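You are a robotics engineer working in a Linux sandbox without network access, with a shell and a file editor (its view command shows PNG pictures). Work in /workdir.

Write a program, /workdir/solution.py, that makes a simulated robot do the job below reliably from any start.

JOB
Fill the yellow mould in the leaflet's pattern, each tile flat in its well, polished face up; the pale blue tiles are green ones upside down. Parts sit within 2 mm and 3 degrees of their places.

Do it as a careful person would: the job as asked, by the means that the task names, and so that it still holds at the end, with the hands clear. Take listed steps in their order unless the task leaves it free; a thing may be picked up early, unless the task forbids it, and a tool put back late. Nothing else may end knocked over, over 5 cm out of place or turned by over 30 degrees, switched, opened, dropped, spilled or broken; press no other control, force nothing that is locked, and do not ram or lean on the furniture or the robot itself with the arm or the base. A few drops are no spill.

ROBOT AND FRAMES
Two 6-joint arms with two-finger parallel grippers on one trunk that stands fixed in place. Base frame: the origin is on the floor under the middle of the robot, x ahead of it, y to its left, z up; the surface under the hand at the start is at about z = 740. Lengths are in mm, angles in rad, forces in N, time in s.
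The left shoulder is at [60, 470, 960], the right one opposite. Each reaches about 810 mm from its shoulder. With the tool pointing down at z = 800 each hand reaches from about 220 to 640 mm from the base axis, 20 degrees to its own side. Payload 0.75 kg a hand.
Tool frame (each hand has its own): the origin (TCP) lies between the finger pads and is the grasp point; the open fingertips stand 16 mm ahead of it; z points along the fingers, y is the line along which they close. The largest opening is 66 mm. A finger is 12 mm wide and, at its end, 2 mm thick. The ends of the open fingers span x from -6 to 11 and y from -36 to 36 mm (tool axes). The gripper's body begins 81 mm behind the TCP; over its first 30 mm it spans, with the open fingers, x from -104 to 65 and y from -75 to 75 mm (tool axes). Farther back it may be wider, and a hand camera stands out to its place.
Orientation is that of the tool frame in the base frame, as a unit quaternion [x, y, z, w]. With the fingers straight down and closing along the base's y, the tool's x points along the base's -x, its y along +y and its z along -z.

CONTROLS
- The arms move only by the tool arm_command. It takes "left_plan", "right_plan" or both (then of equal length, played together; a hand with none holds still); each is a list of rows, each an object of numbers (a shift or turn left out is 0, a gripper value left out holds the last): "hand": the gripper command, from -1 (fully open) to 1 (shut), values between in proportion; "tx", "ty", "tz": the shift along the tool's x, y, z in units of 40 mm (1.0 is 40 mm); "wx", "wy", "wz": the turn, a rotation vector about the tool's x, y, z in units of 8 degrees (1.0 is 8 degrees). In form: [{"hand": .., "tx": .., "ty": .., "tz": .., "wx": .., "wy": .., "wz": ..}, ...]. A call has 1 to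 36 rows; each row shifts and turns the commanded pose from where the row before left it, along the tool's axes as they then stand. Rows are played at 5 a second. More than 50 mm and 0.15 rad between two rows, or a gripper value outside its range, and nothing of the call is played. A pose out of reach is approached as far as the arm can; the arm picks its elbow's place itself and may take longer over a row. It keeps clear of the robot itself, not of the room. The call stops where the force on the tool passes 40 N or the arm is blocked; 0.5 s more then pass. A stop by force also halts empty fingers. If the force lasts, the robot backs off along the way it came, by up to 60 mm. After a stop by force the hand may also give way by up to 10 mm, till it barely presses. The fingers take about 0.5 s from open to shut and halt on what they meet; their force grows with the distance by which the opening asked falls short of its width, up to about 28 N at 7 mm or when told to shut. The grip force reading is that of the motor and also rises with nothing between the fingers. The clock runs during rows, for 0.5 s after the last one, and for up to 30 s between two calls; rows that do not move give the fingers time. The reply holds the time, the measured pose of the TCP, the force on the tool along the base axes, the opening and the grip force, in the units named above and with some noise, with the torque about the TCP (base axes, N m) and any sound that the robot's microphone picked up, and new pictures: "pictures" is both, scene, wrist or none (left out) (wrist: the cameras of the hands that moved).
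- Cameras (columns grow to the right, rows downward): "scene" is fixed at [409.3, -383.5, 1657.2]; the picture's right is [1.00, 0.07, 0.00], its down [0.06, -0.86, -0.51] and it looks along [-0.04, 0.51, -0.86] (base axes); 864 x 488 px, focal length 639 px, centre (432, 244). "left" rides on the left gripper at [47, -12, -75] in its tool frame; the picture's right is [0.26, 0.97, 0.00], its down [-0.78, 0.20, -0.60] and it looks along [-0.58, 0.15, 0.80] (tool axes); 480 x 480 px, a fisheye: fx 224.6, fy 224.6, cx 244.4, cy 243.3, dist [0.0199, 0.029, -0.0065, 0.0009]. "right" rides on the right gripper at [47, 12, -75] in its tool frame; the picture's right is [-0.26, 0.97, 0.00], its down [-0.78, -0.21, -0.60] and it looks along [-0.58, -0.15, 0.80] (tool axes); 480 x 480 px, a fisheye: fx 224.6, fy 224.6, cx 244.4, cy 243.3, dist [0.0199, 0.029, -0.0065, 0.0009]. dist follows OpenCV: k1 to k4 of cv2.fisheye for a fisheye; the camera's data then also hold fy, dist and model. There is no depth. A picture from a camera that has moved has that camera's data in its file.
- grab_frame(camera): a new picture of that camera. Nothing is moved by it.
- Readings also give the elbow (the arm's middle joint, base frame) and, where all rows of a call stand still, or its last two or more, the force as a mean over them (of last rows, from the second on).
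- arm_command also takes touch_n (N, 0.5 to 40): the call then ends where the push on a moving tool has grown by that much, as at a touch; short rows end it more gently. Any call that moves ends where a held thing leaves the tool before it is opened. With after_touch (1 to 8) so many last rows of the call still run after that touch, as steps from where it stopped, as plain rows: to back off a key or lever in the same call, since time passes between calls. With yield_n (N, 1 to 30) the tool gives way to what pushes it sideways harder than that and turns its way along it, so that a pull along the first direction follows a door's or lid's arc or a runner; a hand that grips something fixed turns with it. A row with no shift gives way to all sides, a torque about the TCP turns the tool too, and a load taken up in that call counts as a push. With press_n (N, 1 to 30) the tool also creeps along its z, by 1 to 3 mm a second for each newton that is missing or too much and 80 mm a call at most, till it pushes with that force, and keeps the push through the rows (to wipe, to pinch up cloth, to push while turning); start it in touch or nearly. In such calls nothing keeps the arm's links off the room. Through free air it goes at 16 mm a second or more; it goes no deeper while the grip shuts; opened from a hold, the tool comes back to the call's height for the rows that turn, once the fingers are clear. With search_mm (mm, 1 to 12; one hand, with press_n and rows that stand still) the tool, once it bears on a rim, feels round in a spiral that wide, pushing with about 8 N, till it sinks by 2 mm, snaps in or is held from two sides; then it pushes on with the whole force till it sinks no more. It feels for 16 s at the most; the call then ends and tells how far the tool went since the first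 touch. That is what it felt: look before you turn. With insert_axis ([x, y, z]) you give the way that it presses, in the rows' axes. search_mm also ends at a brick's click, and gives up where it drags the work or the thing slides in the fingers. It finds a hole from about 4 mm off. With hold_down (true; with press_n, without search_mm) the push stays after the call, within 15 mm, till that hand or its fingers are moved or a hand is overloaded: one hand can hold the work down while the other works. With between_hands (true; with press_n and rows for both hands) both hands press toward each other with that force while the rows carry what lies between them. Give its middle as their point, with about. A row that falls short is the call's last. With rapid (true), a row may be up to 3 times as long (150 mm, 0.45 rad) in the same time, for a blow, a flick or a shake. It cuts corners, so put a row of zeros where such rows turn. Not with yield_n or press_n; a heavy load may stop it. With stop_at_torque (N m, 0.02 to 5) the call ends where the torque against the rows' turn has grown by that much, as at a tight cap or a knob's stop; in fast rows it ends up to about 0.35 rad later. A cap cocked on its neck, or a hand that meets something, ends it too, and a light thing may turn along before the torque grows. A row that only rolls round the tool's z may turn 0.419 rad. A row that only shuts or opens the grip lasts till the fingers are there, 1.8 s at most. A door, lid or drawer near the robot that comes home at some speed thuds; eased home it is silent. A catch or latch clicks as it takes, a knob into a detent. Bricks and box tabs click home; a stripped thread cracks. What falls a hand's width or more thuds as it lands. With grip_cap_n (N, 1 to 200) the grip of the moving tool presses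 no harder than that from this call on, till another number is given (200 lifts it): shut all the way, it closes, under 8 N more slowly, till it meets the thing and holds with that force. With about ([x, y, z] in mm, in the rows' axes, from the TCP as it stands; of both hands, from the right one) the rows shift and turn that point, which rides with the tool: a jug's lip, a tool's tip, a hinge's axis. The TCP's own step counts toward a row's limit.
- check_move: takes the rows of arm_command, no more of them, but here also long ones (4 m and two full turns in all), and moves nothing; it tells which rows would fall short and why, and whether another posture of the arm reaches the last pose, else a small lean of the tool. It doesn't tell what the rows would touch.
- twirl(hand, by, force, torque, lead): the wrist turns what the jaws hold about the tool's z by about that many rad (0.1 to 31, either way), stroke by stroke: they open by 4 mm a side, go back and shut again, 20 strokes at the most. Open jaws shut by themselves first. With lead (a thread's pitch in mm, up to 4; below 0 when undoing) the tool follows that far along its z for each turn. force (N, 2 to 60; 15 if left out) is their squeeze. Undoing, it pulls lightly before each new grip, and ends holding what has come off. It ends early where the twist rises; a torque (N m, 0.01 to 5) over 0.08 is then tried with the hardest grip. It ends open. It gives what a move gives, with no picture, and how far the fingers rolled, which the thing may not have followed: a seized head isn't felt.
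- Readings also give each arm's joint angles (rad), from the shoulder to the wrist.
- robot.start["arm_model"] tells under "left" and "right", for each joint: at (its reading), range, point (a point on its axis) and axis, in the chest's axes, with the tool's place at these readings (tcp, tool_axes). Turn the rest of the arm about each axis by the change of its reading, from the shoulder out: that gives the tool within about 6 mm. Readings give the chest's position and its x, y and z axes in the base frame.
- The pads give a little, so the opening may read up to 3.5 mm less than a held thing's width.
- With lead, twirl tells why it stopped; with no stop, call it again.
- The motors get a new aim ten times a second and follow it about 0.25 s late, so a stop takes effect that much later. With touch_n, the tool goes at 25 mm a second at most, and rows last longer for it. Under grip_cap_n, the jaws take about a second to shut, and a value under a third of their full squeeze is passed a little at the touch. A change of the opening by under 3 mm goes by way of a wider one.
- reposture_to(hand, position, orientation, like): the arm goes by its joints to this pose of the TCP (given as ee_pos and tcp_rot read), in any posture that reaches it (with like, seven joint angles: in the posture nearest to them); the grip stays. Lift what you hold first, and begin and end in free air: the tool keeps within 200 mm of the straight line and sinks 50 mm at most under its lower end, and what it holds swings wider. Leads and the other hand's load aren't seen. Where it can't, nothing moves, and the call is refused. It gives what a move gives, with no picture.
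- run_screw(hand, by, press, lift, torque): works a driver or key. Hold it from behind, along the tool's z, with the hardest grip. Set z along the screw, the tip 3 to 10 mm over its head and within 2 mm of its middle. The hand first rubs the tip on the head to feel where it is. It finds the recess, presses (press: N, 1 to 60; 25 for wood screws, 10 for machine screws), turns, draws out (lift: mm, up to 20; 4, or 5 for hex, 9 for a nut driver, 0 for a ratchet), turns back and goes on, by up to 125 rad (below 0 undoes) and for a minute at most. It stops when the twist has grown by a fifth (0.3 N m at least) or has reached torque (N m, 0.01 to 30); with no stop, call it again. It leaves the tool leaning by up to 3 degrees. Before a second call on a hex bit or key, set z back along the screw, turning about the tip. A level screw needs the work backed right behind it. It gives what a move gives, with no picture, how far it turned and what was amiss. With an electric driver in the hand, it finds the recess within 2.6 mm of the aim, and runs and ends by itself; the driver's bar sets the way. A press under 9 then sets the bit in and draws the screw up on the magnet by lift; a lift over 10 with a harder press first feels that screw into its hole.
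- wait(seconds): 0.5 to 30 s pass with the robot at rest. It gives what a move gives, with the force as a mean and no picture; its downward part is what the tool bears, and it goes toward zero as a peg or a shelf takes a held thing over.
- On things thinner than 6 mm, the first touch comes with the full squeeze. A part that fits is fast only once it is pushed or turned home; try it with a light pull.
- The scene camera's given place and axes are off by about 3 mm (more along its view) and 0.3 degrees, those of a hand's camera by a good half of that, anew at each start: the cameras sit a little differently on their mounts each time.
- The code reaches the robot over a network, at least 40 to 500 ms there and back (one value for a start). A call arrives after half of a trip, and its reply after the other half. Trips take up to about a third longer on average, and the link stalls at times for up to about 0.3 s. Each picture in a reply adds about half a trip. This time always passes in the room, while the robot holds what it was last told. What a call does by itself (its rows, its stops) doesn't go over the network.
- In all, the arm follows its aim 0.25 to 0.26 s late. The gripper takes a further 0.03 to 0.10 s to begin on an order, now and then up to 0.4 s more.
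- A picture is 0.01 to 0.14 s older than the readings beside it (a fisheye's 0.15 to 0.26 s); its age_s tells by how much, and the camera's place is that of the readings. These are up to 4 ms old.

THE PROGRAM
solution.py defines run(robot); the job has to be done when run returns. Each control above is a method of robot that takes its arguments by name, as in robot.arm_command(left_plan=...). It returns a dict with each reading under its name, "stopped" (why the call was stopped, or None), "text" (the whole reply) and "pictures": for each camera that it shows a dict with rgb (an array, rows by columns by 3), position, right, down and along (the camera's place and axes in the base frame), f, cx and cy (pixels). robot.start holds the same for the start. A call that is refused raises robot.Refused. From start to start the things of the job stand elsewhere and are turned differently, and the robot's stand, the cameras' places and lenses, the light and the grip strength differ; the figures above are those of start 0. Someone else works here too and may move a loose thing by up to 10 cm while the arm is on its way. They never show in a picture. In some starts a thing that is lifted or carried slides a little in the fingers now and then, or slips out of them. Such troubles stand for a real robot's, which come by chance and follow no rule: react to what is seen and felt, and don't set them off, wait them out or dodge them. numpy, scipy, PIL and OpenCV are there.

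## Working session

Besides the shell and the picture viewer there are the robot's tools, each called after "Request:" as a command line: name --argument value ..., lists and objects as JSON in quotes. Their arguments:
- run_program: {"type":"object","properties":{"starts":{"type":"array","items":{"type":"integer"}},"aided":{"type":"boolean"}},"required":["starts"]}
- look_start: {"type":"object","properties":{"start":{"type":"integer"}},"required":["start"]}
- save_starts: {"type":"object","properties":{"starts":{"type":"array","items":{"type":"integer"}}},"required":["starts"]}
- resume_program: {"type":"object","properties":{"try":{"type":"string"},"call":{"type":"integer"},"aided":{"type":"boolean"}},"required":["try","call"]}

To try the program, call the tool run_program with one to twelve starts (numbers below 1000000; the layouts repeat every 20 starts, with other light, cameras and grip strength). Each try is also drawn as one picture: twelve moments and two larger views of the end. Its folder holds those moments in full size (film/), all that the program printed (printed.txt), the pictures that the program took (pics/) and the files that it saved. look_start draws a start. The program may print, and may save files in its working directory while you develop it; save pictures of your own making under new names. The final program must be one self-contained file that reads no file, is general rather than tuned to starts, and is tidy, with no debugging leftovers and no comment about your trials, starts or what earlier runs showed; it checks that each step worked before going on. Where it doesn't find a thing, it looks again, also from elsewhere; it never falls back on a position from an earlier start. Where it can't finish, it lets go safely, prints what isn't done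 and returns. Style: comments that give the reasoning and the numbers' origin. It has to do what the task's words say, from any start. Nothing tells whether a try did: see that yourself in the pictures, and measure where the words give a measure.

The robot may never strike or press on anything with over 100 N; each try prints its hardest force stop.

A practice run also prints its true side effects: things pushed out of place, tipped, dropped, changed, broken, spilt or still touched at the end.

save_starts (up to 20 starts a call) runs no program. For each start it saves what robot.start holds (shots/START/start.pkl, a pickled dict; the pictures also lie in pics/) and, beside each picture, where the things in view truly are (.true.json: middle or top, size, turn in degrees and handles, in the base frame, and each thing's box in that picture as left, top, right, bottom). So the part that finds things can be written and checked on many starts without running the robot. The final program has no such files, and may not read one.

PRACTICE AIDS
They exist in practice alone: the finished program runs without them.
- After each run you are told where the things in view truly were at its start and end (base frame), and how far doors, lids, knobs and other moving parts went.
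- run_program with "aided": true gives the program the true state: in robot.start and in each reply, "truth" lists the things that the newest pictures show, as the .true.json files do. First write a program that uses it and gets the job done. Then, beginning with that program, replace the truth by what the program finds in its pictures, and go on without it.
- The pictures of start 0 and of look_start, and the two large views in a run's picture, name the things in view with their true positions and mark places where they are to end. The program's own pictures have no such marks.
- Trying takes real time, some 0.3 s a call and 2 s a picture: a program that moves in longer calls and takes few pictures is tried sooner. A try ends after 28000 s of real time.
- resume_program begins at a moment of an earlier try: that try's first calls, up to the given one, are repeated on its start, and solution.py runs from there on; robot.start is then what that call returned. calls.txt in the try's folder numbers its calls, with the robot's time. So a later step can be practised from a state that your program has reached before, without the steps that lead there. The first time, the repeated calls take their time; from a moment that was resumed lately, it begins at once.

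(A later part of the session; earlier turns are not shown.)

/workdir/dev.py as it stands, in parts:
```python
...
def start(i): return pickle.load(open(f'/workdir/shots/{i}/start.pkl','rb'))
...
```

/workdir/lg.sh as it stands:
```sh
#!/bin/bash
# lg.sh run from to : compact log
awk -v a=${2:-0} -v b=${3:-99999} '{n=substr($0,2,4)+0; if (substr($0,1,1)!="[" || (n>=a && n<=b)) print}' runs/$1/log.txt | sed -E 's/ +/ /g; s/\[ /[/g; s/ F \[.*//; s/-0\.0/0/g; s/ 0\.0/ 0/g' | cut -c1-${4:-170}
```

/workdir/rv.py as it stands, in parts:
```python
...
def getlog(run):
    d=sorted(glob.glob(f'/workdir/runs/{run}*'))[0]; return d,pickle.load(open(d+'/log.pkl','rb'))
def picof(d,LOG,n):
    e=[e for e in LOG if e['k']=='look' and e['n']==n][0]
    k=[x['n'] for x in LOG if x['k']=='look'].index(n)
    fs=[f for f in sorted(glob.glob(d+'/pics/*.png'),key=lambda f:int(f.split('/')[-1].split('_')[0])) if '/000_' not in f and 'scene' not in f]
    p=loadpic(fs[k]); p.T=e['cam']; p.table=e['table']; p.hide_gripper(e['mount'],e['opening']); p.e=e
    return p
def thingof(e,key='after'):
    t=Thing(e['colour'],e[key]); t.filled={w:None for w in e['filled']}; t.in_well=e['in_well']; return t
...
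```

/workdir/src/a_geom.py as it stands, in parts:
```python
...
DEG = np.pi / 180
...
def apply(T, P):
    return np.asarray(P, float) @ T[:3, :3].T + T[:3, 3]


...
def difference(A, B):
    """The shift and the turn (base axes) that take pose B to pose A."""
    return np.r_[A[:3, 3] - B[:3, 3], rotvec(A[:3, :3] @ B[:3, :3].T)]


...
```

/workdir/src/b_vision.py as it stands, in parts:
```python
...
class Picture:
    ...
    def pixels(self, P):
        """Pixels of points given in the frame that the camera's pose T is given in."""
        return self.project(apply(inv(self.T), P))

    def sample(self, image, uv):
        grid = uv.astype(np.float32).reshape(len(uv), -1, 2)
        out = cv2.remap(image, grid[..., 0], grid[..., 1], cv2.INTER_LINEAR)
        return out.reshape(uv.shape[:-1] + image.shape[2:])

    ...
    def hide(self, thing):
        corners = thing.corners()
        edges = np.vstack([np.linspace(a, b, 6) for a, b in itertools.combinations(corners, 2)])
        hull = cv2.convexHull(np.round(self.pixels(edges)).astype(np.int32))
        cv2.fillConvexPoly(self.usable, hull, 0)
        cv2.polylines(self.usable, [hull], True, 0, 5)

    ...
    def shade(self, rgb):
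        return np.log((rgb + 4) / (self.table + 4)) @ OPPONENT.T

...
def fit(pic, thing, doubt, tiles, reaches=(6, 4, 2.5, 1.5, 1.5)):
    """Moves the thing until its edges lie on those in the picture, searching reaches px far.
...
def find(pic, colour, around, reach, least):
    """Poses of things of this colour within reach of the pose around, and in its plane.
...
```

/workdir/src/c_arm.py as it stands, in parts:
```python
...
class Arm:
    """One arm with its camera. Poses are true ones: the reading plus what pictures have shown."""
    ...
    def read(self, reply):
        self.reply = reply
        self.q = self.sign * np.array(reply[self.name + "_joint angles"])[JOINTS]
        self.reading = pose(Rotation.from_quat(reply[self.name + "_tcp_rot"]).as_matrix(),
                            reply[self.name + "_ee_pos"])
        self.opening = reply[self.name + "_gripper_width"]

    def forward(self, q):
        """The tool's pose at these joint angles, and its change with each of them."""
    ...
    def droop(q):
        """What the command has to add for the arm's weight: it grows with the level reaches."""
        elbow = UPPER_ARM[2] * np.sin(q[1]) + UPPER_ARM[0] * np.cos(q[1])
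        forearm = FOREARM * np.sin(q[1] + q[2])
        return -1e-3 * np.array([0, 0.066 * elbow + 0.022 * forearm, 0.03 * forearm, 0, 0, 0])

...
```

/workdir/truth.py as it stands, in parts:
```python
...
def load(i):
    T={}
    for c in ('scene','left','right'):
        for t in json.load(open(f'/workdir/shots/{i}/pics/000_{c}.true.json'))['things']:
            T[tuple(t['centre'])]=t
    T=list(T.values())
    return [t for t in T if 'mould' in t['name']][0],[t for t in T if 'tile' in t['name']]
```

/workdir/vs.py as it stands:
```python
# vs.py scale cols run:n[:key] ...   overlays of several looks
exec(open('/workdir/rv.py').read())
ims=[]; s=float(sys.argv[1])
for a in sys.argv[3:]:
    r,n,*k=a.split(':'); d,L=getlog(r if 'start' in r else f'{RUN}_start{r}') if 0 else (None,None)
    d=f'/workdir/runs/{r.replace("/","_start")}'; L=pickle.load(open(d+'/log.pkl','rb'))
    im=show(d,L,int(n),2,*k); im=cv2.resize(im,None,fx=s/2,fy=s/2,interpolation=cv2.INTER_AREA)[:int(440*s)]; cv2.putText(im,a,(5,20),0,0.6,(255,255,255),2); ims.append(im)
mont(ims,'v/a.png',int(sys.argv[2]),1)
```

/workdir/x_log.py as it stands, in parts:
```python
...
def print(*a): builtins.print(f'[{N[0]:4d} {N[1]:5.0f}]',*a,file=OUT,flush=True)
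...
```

View /workdir/v/a.png

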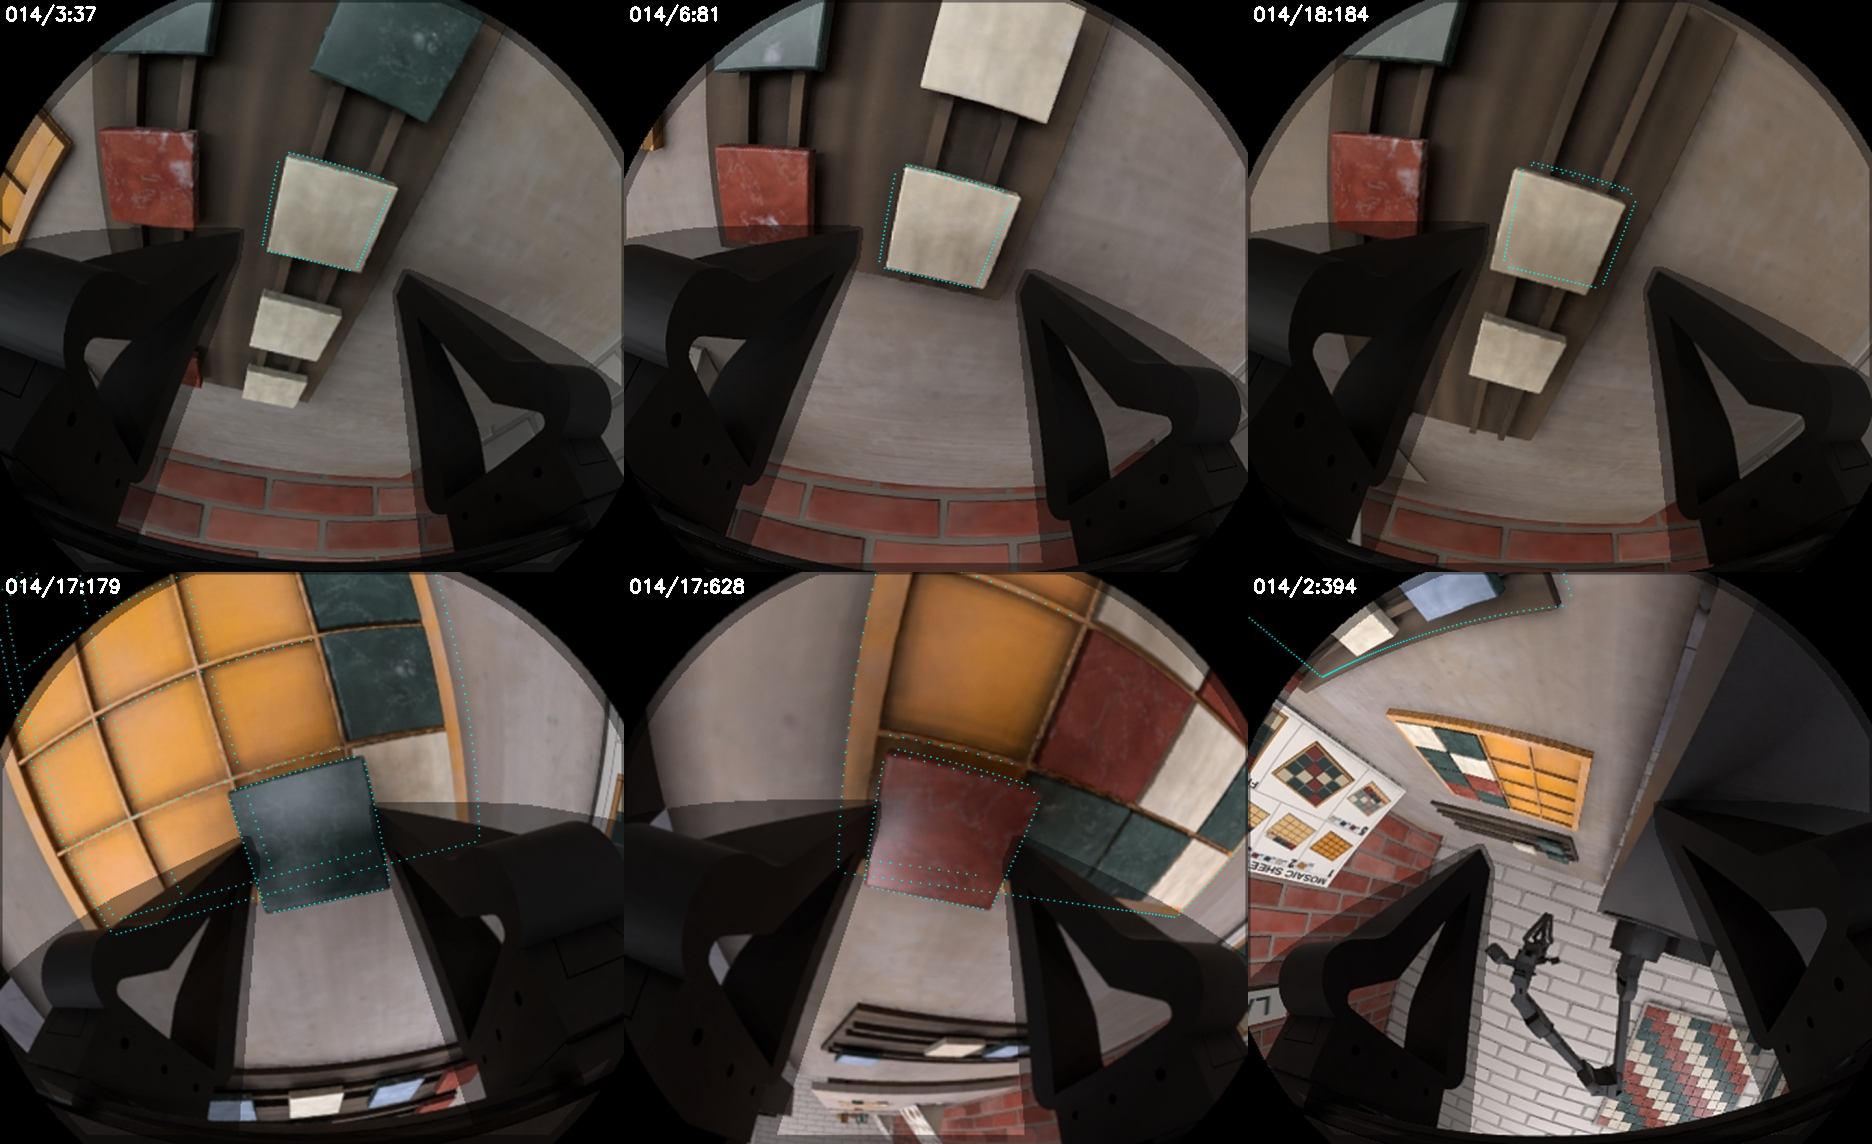

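```bash
cd /workdir && cat > t39.py <<'E'
exec(open('/workdir/rv.py').read())
np.set_printoptions(precision=2, suppress=True, linewidth=200, floatmode='fixed')
for r,n in (('014_start3',37),('014_start6',81),('014_start18',184)):
    d,L=getlog(r); p=picof(d,L,n); e=[e for e in L if e['k']=='match' and e['n']==n][0]
    g=np.linspace(-12,12,5); P=apply(e['before'],np.stack(np.broadcast_arrays(g,g[:,None],4.0),-1))
    print(r,p.table,p.shade(p.sample(p.smooth,p.pixels(P))).mean((0,1)),'table here',p.shade(p.smooth[120:160,400:430]).mean((0,1)))
d,L=getlog('014_start2')
for e in L:
    if e['k']=='play' and e['arm']=='right' and 368<=e['n']<=403: print(e['n'],e['steps'],'q',e['q'],'aim-q',e['aim']-e['q'])
d,L=getlog('014_start17')
for n in (179,628,535):
    p=picof(d,L,n); es=[e for e in L if e['k']=='match' and e['n']==n]; e=[e for e in es if e['colour']=='mould'][0]; p.T=e['cam']; p.hide(thingof([x for x in es if x['held']][-1]))
    for s,T in [(0,e['before'])]+find(p,'mould',e['before'],30,0.3):
        t=thingof(e,'before'); t.T=T; sh=fit(p,t,e['doubt'],[],(10,7,4,2.5,1.5,1.5)); print(n,round(s,2),difference(T,e['before'])[[0,1,5]],sh,difference(t.T,e['before'])[:3],difference(t.T,e['before'])[3:]/DEG)
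E
python3 t39.py
```

```text
014_start3 [136.07 130.55 123.35] [ 0.06 -0.00  0.05] table here [-0.15  0.01  0.02]
014_start6 [159.98 146.19 137.62] [ 0.02 -0.01  0.04] table here [-0.24 -0.00 -0.02]
014_start18 [144.51 130.79 119.47] [ 0.05 -0.01  0.05] table here [-0.24  0.03  0.06]
384 15 q [ 1.07  0.17  2.60  0.10 -0.47 -0.68] aim-q [-0.41  0.03 -0.41 -0.09  1.14  1.18]
387 1 q [ 1.07  0.17  2.59  0.09 -0.45 -0.69] aim-q [-0.41  0.03 -0.40 -0.08  1.12  1.18]
388 1 q [ 1.07  0.17  2.59  0.09 -0.45 -0.69] aim-q [-0.01 -0.15  0.05  0.01  0.09 -0.00]
389 11 q [ 0.93 -0.14  2.58  0.00 -0.01 -0.44] aim-q [-0.81 -0.15 -0.17 -0.02  0.99  0.60]
393 11 q [ 1.20  0.00  2.68  0.04 -0.46 -0.76] aim-q [-0.55  0.25 -1.14 -0.05  1.74  1.47]
396 1 q [ 1.20  0.00  2.68  0.05 -0.47 -0.77] aim-q [-0.55  0.25 -1.15 -0.06  1.74  1.47]
397 1 q [ 1.20  0.00  2.68  0.05 -0.47 -0.77] aim-q [-0.01 -0.15  0.05 -0.00  0.11  0.00]
398 12 q [ 0.97 -0.28  2.72  0.26 -0.02 -0.69] aim-q [-0.86 -0.01 -0.30 -0.27  0.99  0.85]
402 12 q [ 1.18 -0.17  2.81  0.04 -0.33 -0.67] aim-q [-0.53  0.43 -1.27 -0.06  1.60  1.37]
179 0 [0.00 0.00 0.00] [1.00  nan 0.33  nan 0.29 0.52] [-6.02  0.89  2.30] [-1.11  1.29 -0.84]
179 0.38 [-9.34 29.13  0.05] [1.00  nan 0.35 0.06 0.25 0.00] [-9.09 29.91  2.18] [-1.10  1.32 -0.82]
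628 0 [0.00 0.00 0.00] [0.31  nan 1.00  nan  nan 0.72] [-0.10  0.73  0.02] [-0.01 -0.19  0.09]
628 0.37 [  0.48 -11.99  -0.02] [0.25  nan 1.00 0.00  nan 0.00] [  0.53 -11.98   0.42] [ 0.04 -0.05  0.08]
535 0 [0.00 0.00 0.00] [0.38 0.42 0.93 0.91  nan 0.50] [-0.24 -0.08  0.28] [ 0.10 -0.33 -0.02]
535 0.46 [ 0.18 -2.99  0.02] [0.38 0.42 0.93 0.93  nan 0.50] [-0.23 -0.10  0.30] [ 0.09 -0.32 -0.02]
```

```bash
cd /workdir && cat > t39.py <<'E'
exec(open('/workdir/rv.py').read())
np.set_printoptions(precision=2, suppress=True, linewidth=200, floatmode='fixed')
d,L=getlog('014_start2')
es=[e for e in L if e['k']=='play' and e['arm']=='right' and e['n']<=384]
for e in es[-6:]: print(e['n'],e['steps'],'q',e['q'],'aim-q',e['aim']-e['q'],'F',np.round(e['force']))
a=Arm(type('R',(),dict(start=start(2))),'right'); print(a.limits.T)
for e in es[-2:]: print(a.forward(e['aim'])[0][:3],a.forward(e['q'])[0][:3])
for r in sorted(glob.glob('runs/014_*')):
    L=pickle.load(open(r+'/log.pkl','rb')); print(r,[(e['n'],e['arm'][0],round(float(abs(e['aim']-e['q']).max()),2)) for e in L if e['k']=='play' and abs(e['aim']-e['q']).max()>0.075][:8])
E
python3 t39.py; sed -n 381,386p runs/014_start2/calls.txt
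```

```text
353 1 q [0.69 0.70 1.41 0.00 0.99 0.48] aim-q [-0.00 -0.04 -0.01  0.00  0.00 -0.00] F [ 4.00  4.00 -6.00]
354 22 q [ 0.65  0.73  1.74 -1.04 -1.22 -0.21] aim-q [-0.01 -0.01 -0.01  0.00 -0.01 -0.00] F [-7.00 -4.00  4.00]
364 1 q [ 0.65  0.74  1.74 -1.04 -1.22 -0.21] aim-q [-0.01 -0.02 -0.00  0.01 -0.01 -0.00] F [-5.00 -2.00  2.00]
365 1 q [ 0.53  0.68  1.89 -1.13 -1.32 -0.25] aim-q [-0.00 -0.04  0.01 -0.00 -0.01 -0.01] F [ 7.00  5.00 -8.00]
367 19 q [ 0.59 -0.23  2.62 -0.34 -0.01 -0.14] aim-q [-0.45 -0.04 -0.20  0.35  0.95  0.29] F [ 6.00  2.00 -4.00]
384 15 q [ 1.07  0.17  2.60  0.10 -0.47 -0.68] aim-q [-0.41  0.03 -0.41 -0.09  1.14  1.18] F [-1.00 -6.00  4.00]
[[-3.05 -1.82  0.03 -3.05 -1.83 -3.05]
 [ 3.05  1.22  3.11  3.05  2.20  3.05]]
[[  -1.00    0.02    0.05  296.21]
 [   0.02    1.00    0.01 -437.75]
 [  -0.05    0.01   -1.00  901.99]] [[  -0.27   -0.77    0.57  336.87]
 [  -0.74    0.55    0.38 -285.72]
 [  -0.61   -0.32   -0.72  902.04]]
[[  -0.99   -0.16    0.05  326.23]
 [  -0.16    0.99    0.05 -260.38]
 [  -0.06    0.04   -1.00  821.54]] [[   0.22   -0.89    0.39  243.36]
 [  -0.77    0.09    0.63 -151.46]
 [  -0.60   -0.44   -0.67  831.51]]
runs/014_start0 []
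runs/014_start17 [(661, 'r', 0.11), (663, 'r', 0.17), (664, 'r', 0.17), (665, 'r', 0.17), (666, 'r', 0.17), (668, 'r', 0.17), (669, 'r', 0.17), (670, 'r', 0.17)]
runs/014_start18 [(332, 'l', 0.1), (334, 'l', 0.11), (336, 'l', 0.12), (340, 'l', 0.14), (342, 'l', 0.12), (344, 'l', 0.13), (345, 'l', 0.12), (347, 'l', 0.13)]
runs/014_start2 [(367, 'r', 0.95), (384, 'r', 1.18), (387, 'r', 1.18), (388, 'r', 0.15), (389, 'r', 0.99), (393, 'r', 1.74), (396, 'r', 1.74), (397, 'r', 0.15)]
runs/014_start3 []
runs/014_start5 []
runs/014_start6 []
runs/014_start7 [(41, 'l', 0.13), (42, 'l', 0.12), (43, 'l', 0.12), (44, 'l', 0.12), (45, 'l', 0.12), (47, 'l', 0.12), (111, 'l', 0.08)]
381 588.3 s arm_command
382 588.4 s grab_frame
383 593.9 s arm_command
384 598.9 s arm_command
385 599.0 s grab_frame
386 600.7 s arm_command
```

```bash
cd /workdir && cat > pl.py <<'E'
exec(open('/workdir/rv.py').read())
np.set_printoptions(precision=2, suppress=True, linewidth=200, floatmode='fixed')
d,L=getlog(sys.argv[1]); a,b=map(int,sys.argv[2:4])
for e in L:
    if e['k']=='play' and a<=e['n']<=b: print(e['n'],e['arm'][0],e['steps'],'q',e['q'],'aim-q-dr',np.round((e['aim']-e['q']-Arm.droop(e['q']))*1e3).astype(int),'F',np.round(e['force']).astype(int),e['pose'][:3,3].round() if 'pose' in e else '')
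E
python3 pl.py 014_start7 33 52; python3 pl.py 014_start18 326 345;  python3 pl.py 014_start17 655 666; ./lg.sh 014_start17 560 650 150 | grep -v "step\|match\|scan"
```

```text
34 l 1 q [-0.79  1.00  0.93  0.03  1.04  0.92] aim-q-dr [  0 -18   2  -2   4  -2] F [ 15 -15  -7] [488.00  50.00 773.00]
35 l 1 q [-0.79  1.22  0.46  0.03  1.44  0.92] aim-q-dr [  6  35 -53  -1  23   3] F [-7  6  1] [493.00  48.00 773.00]
36 l 1 q [-0.79  1.23  0.45  0.03  1.44  0.92] aim-q-dr [  1  31 -45  -2  24  -1] F [ 1 -1  0] [494.00  47.00 771.00]
37 l 1 q [-0.79  1.23  0.46  0.03  1.43  0.92] aim-q-dr [  1  35 -60  -1  36  -1] F [ 8 -7  0] [493.00  48.00 768.00]
38 l 1 q [-0.79  1.23  0.46  0.03  1.44  0.92] aim-q-dr [  1  40 -60  -1  31   0] F [ 1 -1  2] [491.00  49.00 768.00]
39 l 1 q [-0.79  1.24  0.46  0.03  1.44  0.92] aim-q-dr [  1  35 -59  -3  33   0] F [ 14 -15   2] [490.00  51.00 763.00]
41 l 1 q [-0.79  1.22  0.49  0.03  1.43  0.92] aim-q-dr [   0   70 -118    1   63   -1] F [-15  14   4] [489.00  52.00 765.00]
42 l 1 q [-0.79  1.23  0.49  0.03  1.43  0.92] aim-q-dr [  -1   70 -114    1   61    6] F [-13  12   4] [489.00  53.00 765.00]
43 l 1 q [-0.79  1.23  0.49  0.03  1.43  0.92] aim-q-dr [  -1   70 -114    0   60    7] F [-12  12   4] [489.00  52.00 765.00]
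44 l 1 q [-0.79  1.23  0.49  0.03  1.43  0.92] aim-q-dr [  -1   68 -113   -1   63    7] F [ 4 -4  4] [490.00  52.00 765.00]
45 l 1 q [-0.79  1.23  0.49  0.03  1.43  0.92] aim-q-dr [  -1   68 -113   -1   64    8] F [ 3 -2  3] [490.00  52.00 765.00]
47 l 1 q [-0.79  1.23  0.49  0.03  1.42  0.92] aim-q-dr [  -1   68 -113   -1   66    4] F [-3  3  3] 
48 l 1 q [-0.79  1.19  0.50  0.03  1.47  0.92] aim-q-dr [  0  11 -53  -2  28   2] F [ 2 -2 -5] [486.00  55.00 783.00]
49 l 1 q [-0.87  1.09  0.74  0.04  1.35  0.85] aim-q-dr [  2   9 -49  -5  33  -5] F [ 15 -19  -5] [439.00  37.00 771.00]
51 l 4 q [-0.73  1.02  0.83 -0.11  1.19  1.00] aim-q-dr [ -5  32 -40  -3  26  -2] F [ 3 -2  3] 
326 l 1 q [-0.89  0.82  1.29  0.06  1.02  0.82] aim-q-dr [-25  37  21  -6  -2  -4] F [ 3  3 19] [393.00  70.00 767.00]
327 l 1 q [-0.89  0.82  1.29  0.06  1.02  0.81] aim-q-dr [-26  37  21  -6  -1  -3] F [ 5  0 20] [393.00  70.00 767.00]
328 l 1 q [-0.89  0.82  1.29  0.06  1.02  0.82] aim-q-dr [-28  37  22  -5   0  -2] F [ 3  2 18] [393.00  70.00 767.00]
329 l 1 q [-0.89  0.82  1.29  0.06  1.02  0.82] aim-q-dr [-29  37  22  -5   1  -5] F [ 5  2 18] [393.00  70.00 767.00]
331 l 1 q [-0.89  0.82  1.28  0.06  1.03  0.82] aim-q-dr [-29  37  23  -5  -6  -5] F [-4  4  0] 
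332 l 1 q [-0.92  0.75  1.36  0.07  0.98  0.79] aim-q-dr [ -1  28 -81 -10 102  29] F [  9 -12  -5] [378.00  67.00 784.00]
333 r 1 q [ 0.10 -0.27  2.42  0.02  1.01  0.14] aim-q-dr [-2 -6 -2  1  2  1] F [ 1  0 -1] 
334 l 16 q [-0.89  0.16  1.79  0.04  1.17 -0.95] aim-q-dr [  16   44 -100   -7  104   33] F [ 7 -8 -1] 
336 l 7 q [-0.10 -0.25  2.49 -0.01  0.88 -0.12] aim-q-dr [-37  11 -96  44 122 -40] F [ 7 -2  0] 
337 r 8 q [0.86 0.32 1.51 0.02 1.35 0.89] aim-q-dr [  5  13 -15   1   1   6] F [-5 -8 -1] 
339 r 8 q [ 0.10 -0.26  2.42  0.02  1.00  0.14] aim-q-dr [-10  -7  -5   1   7 -10] F [ 7  2 -1] 
340 l 4 q [-0.07 -0.18  2.23  0.02  1.07 -0.12] aim-q-dr [ -44   54 -132   45  118  -40] F [-8  1 -3] 
342 l 5 q [0.04 0.34 2.15 0.01 0.64 0.13] aim-q-dr [-20  -1 -88  56 124 -37] F [-8 -1  3] 
344 l 1 q [0.04 0.34 2.15 0.01 0.63 0.13] aim-q-dr [-20  -2 -88  58 127 -37] F [ 2 -1  0] 
345 l 1 q [ 0.05  0.26  2.19 -0.04  0.63  0.17] aim-q-dr [-26 -14 -78  68 118 -61] F [ 8 -1 -4] [398.00 479.00 805.00]
656 l 6 q [-0.14 -0.26  2.42  0.01  0.96 -0.11] aim-q-dr [ 10 -13   1   1  11   4] F [ 8 -3  0] 
657 r 7 q [0.53 0.22 1.67 0.08 1.25 0.48] aim-q-dr [ 6  7 -6  3 -5  6] F [-8 -6 -2] 
659 r 4 q [ 0.55 -0.10  2.05  0.07  1.17  0.51] aim-q-dr [ 21 -15  15   1 -15  21] F [8 3 1] 
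661 r 20 q [ 1.10  0.35  2.00  0.14  0.81 -1.57] aim-q-dr [  26   76   -1   15  -74 -111] F [-3 -8  2] 
663 r 1 q [ 1.10  0.35  1.99  0.14  0.80 -1.57] aim-q-dr [  32  160    0   38 -166 -170] F [-3 -8  2] [ 210.00 -135.00  809.00]
664 r 1 q [ 1.10  0.35  1.99  0.14  0.80 -1.57] aim-q-dr [  33  158    8   47 -166 -170] F [-3 -7  2] [ 211.00 -135.00  809.00]
665 r 1 q [ 1.10  0.35  1.99  0.14  0.80 -1.57] aim-q-dr [  34  158   11   51 -166 -170] F [-2 -5  1] [ 211.00 -135.00  809.00]
666 r 1 q [ 1.10  0.35  1.99  0.14  0.80 -1.57] aim-q-dr [  34  158   12   51 -166 -170] F [0 0 0] [ 211.00 -135.00  809.00]
[560 916] state [-0.9 0] h 4.2 [0.7 0.5 -0.3] depth 8.3
[564 920] state [-1.1 -1.0] h 4.4 [1.2 -0.1 -0.6] depth 9.2
[571 930] state [-1.7 -1.0] h 2.1 [-1.4 -0.9 -0.9] depth 10.2
[576 936] state [-1.7 -1.1] h 3.2 [0 -0.3 -0.8] depth 10.6
[583 945] state [-2.1 -1.1] h 2.7 [-0.4 -0.6 -0.9] depth 10.8
[587 950] state [-2.5 -1.3] h 2.5 [-0.5 -1.0 -1.2] depth 10.8
[589 952] state [-2.1 -1.8] h 3.5 [0.2 0.2 -0.3] depth 10.8
[596 961] state [-2.1 -1.8] h 3.4 [-0.1 -0.1 -0.2] depth 10.7
[597 963] trouble: the tile doesn't go into its well
[597 963] recover
[601 970] state [-31.6 -40.3] h 178.0 [8.0 -1.5 -96.2] depth 9.2
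[601 970] set_down
[606 979] let_go
[608 982] fetch
[608 982] (0, 0) red red False left 0
[608 982] pick
[610 990] grip
[622 1004] gripped 47.0 depth 3.5
[623 1005] insert
[625 1010] state [-0.9 -5.8] h 23.7 [1.3 0.5 1.9] depth 4.4
[628 1015] trouble: the mould isn't seen
[628 1015] recover
[632 1024] state [-55.9 33.9] h 180.9 [0.3 10.3 87.1] depth 3.2
[632 1024] set_down
[636 1034] let_go
[638 1037] survey
[645 1051] loose 4 [('c', 390, -206, 760.0), ('b', 293, -276, 760.0), ('b', 469, -223, 760.0), ('r', 279, -62, 744.0)]
[645 1051] fetch
[645 1051] (0, 0) red red False left -5
[645 1051] pick
[647 1062] grip
[648 1062] trouble: the tile isn't seen
[648 1062] recover
```

```bash
cd /workdir && python3 vs.py 1.3 3 014/17:555 014/6:776 014/6:346 014/3:509 014/6:433 014/2:227; python3 - <<'E'
exec(open('/workdir/rv.py').read())
d,L=getlog('014_start18')
print([(e['n'],*np.round((e['aim']-e['q']-Arm.droop(e['q']))*1e3).astype(int)[[1,2,4]].tolist()) for e in L if e['k']=='play' and e['arm']=='left' and e['steps']>3 and e['n']>190])
print([e['n'] for e in getlog('014_start2')[1] if e['k']=='look' and 200<e['n']<260])
E
```

```text
[(196, 6, 0, -1), (211, -20, 15, -3), (213, -18, 6, 2), (219, 9, -5, -5), (251, -21, 5, 10), (253, -21, 6, 7), (259, 10, -7, 2), (291, -17, 4, 4), (293, -16, 2, 10), (299, 5, -4, 1), (334, 44, -100, 104), (336, 11, -96, 122), (340, 54, -132, 118), (342, -1, -88, 124), (347, 63, -121, 109), (349, 13, -102, 126), (353, 57, -135, 117), (356, 47, -80, 104), (371, 46, -103, 107), (373, 18, -102, 124), (377, 53, -127, 111), (379, 57, -95, 98)]
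[202, 207, 211, 213, 219, 224, 231, 235, 241, 245, 252, 256]Traceback (most recent call last):
  File "/workdir/vs.py", line 7, in <module>
    im=show(d,L,int(n),2,*k); im=cv2.resize(im,None,fx=s/2,fy=s/2,interpolation=cv2.INTER_AREA)[:int(440*s)]; cv2.putText(im,a,(5,20),0,0.6,(255,255,255),2); ims.append(im)
  File "<string>", line 14, in show
  File "<string>", line 6, in picof
IndexError: list index out of range
```

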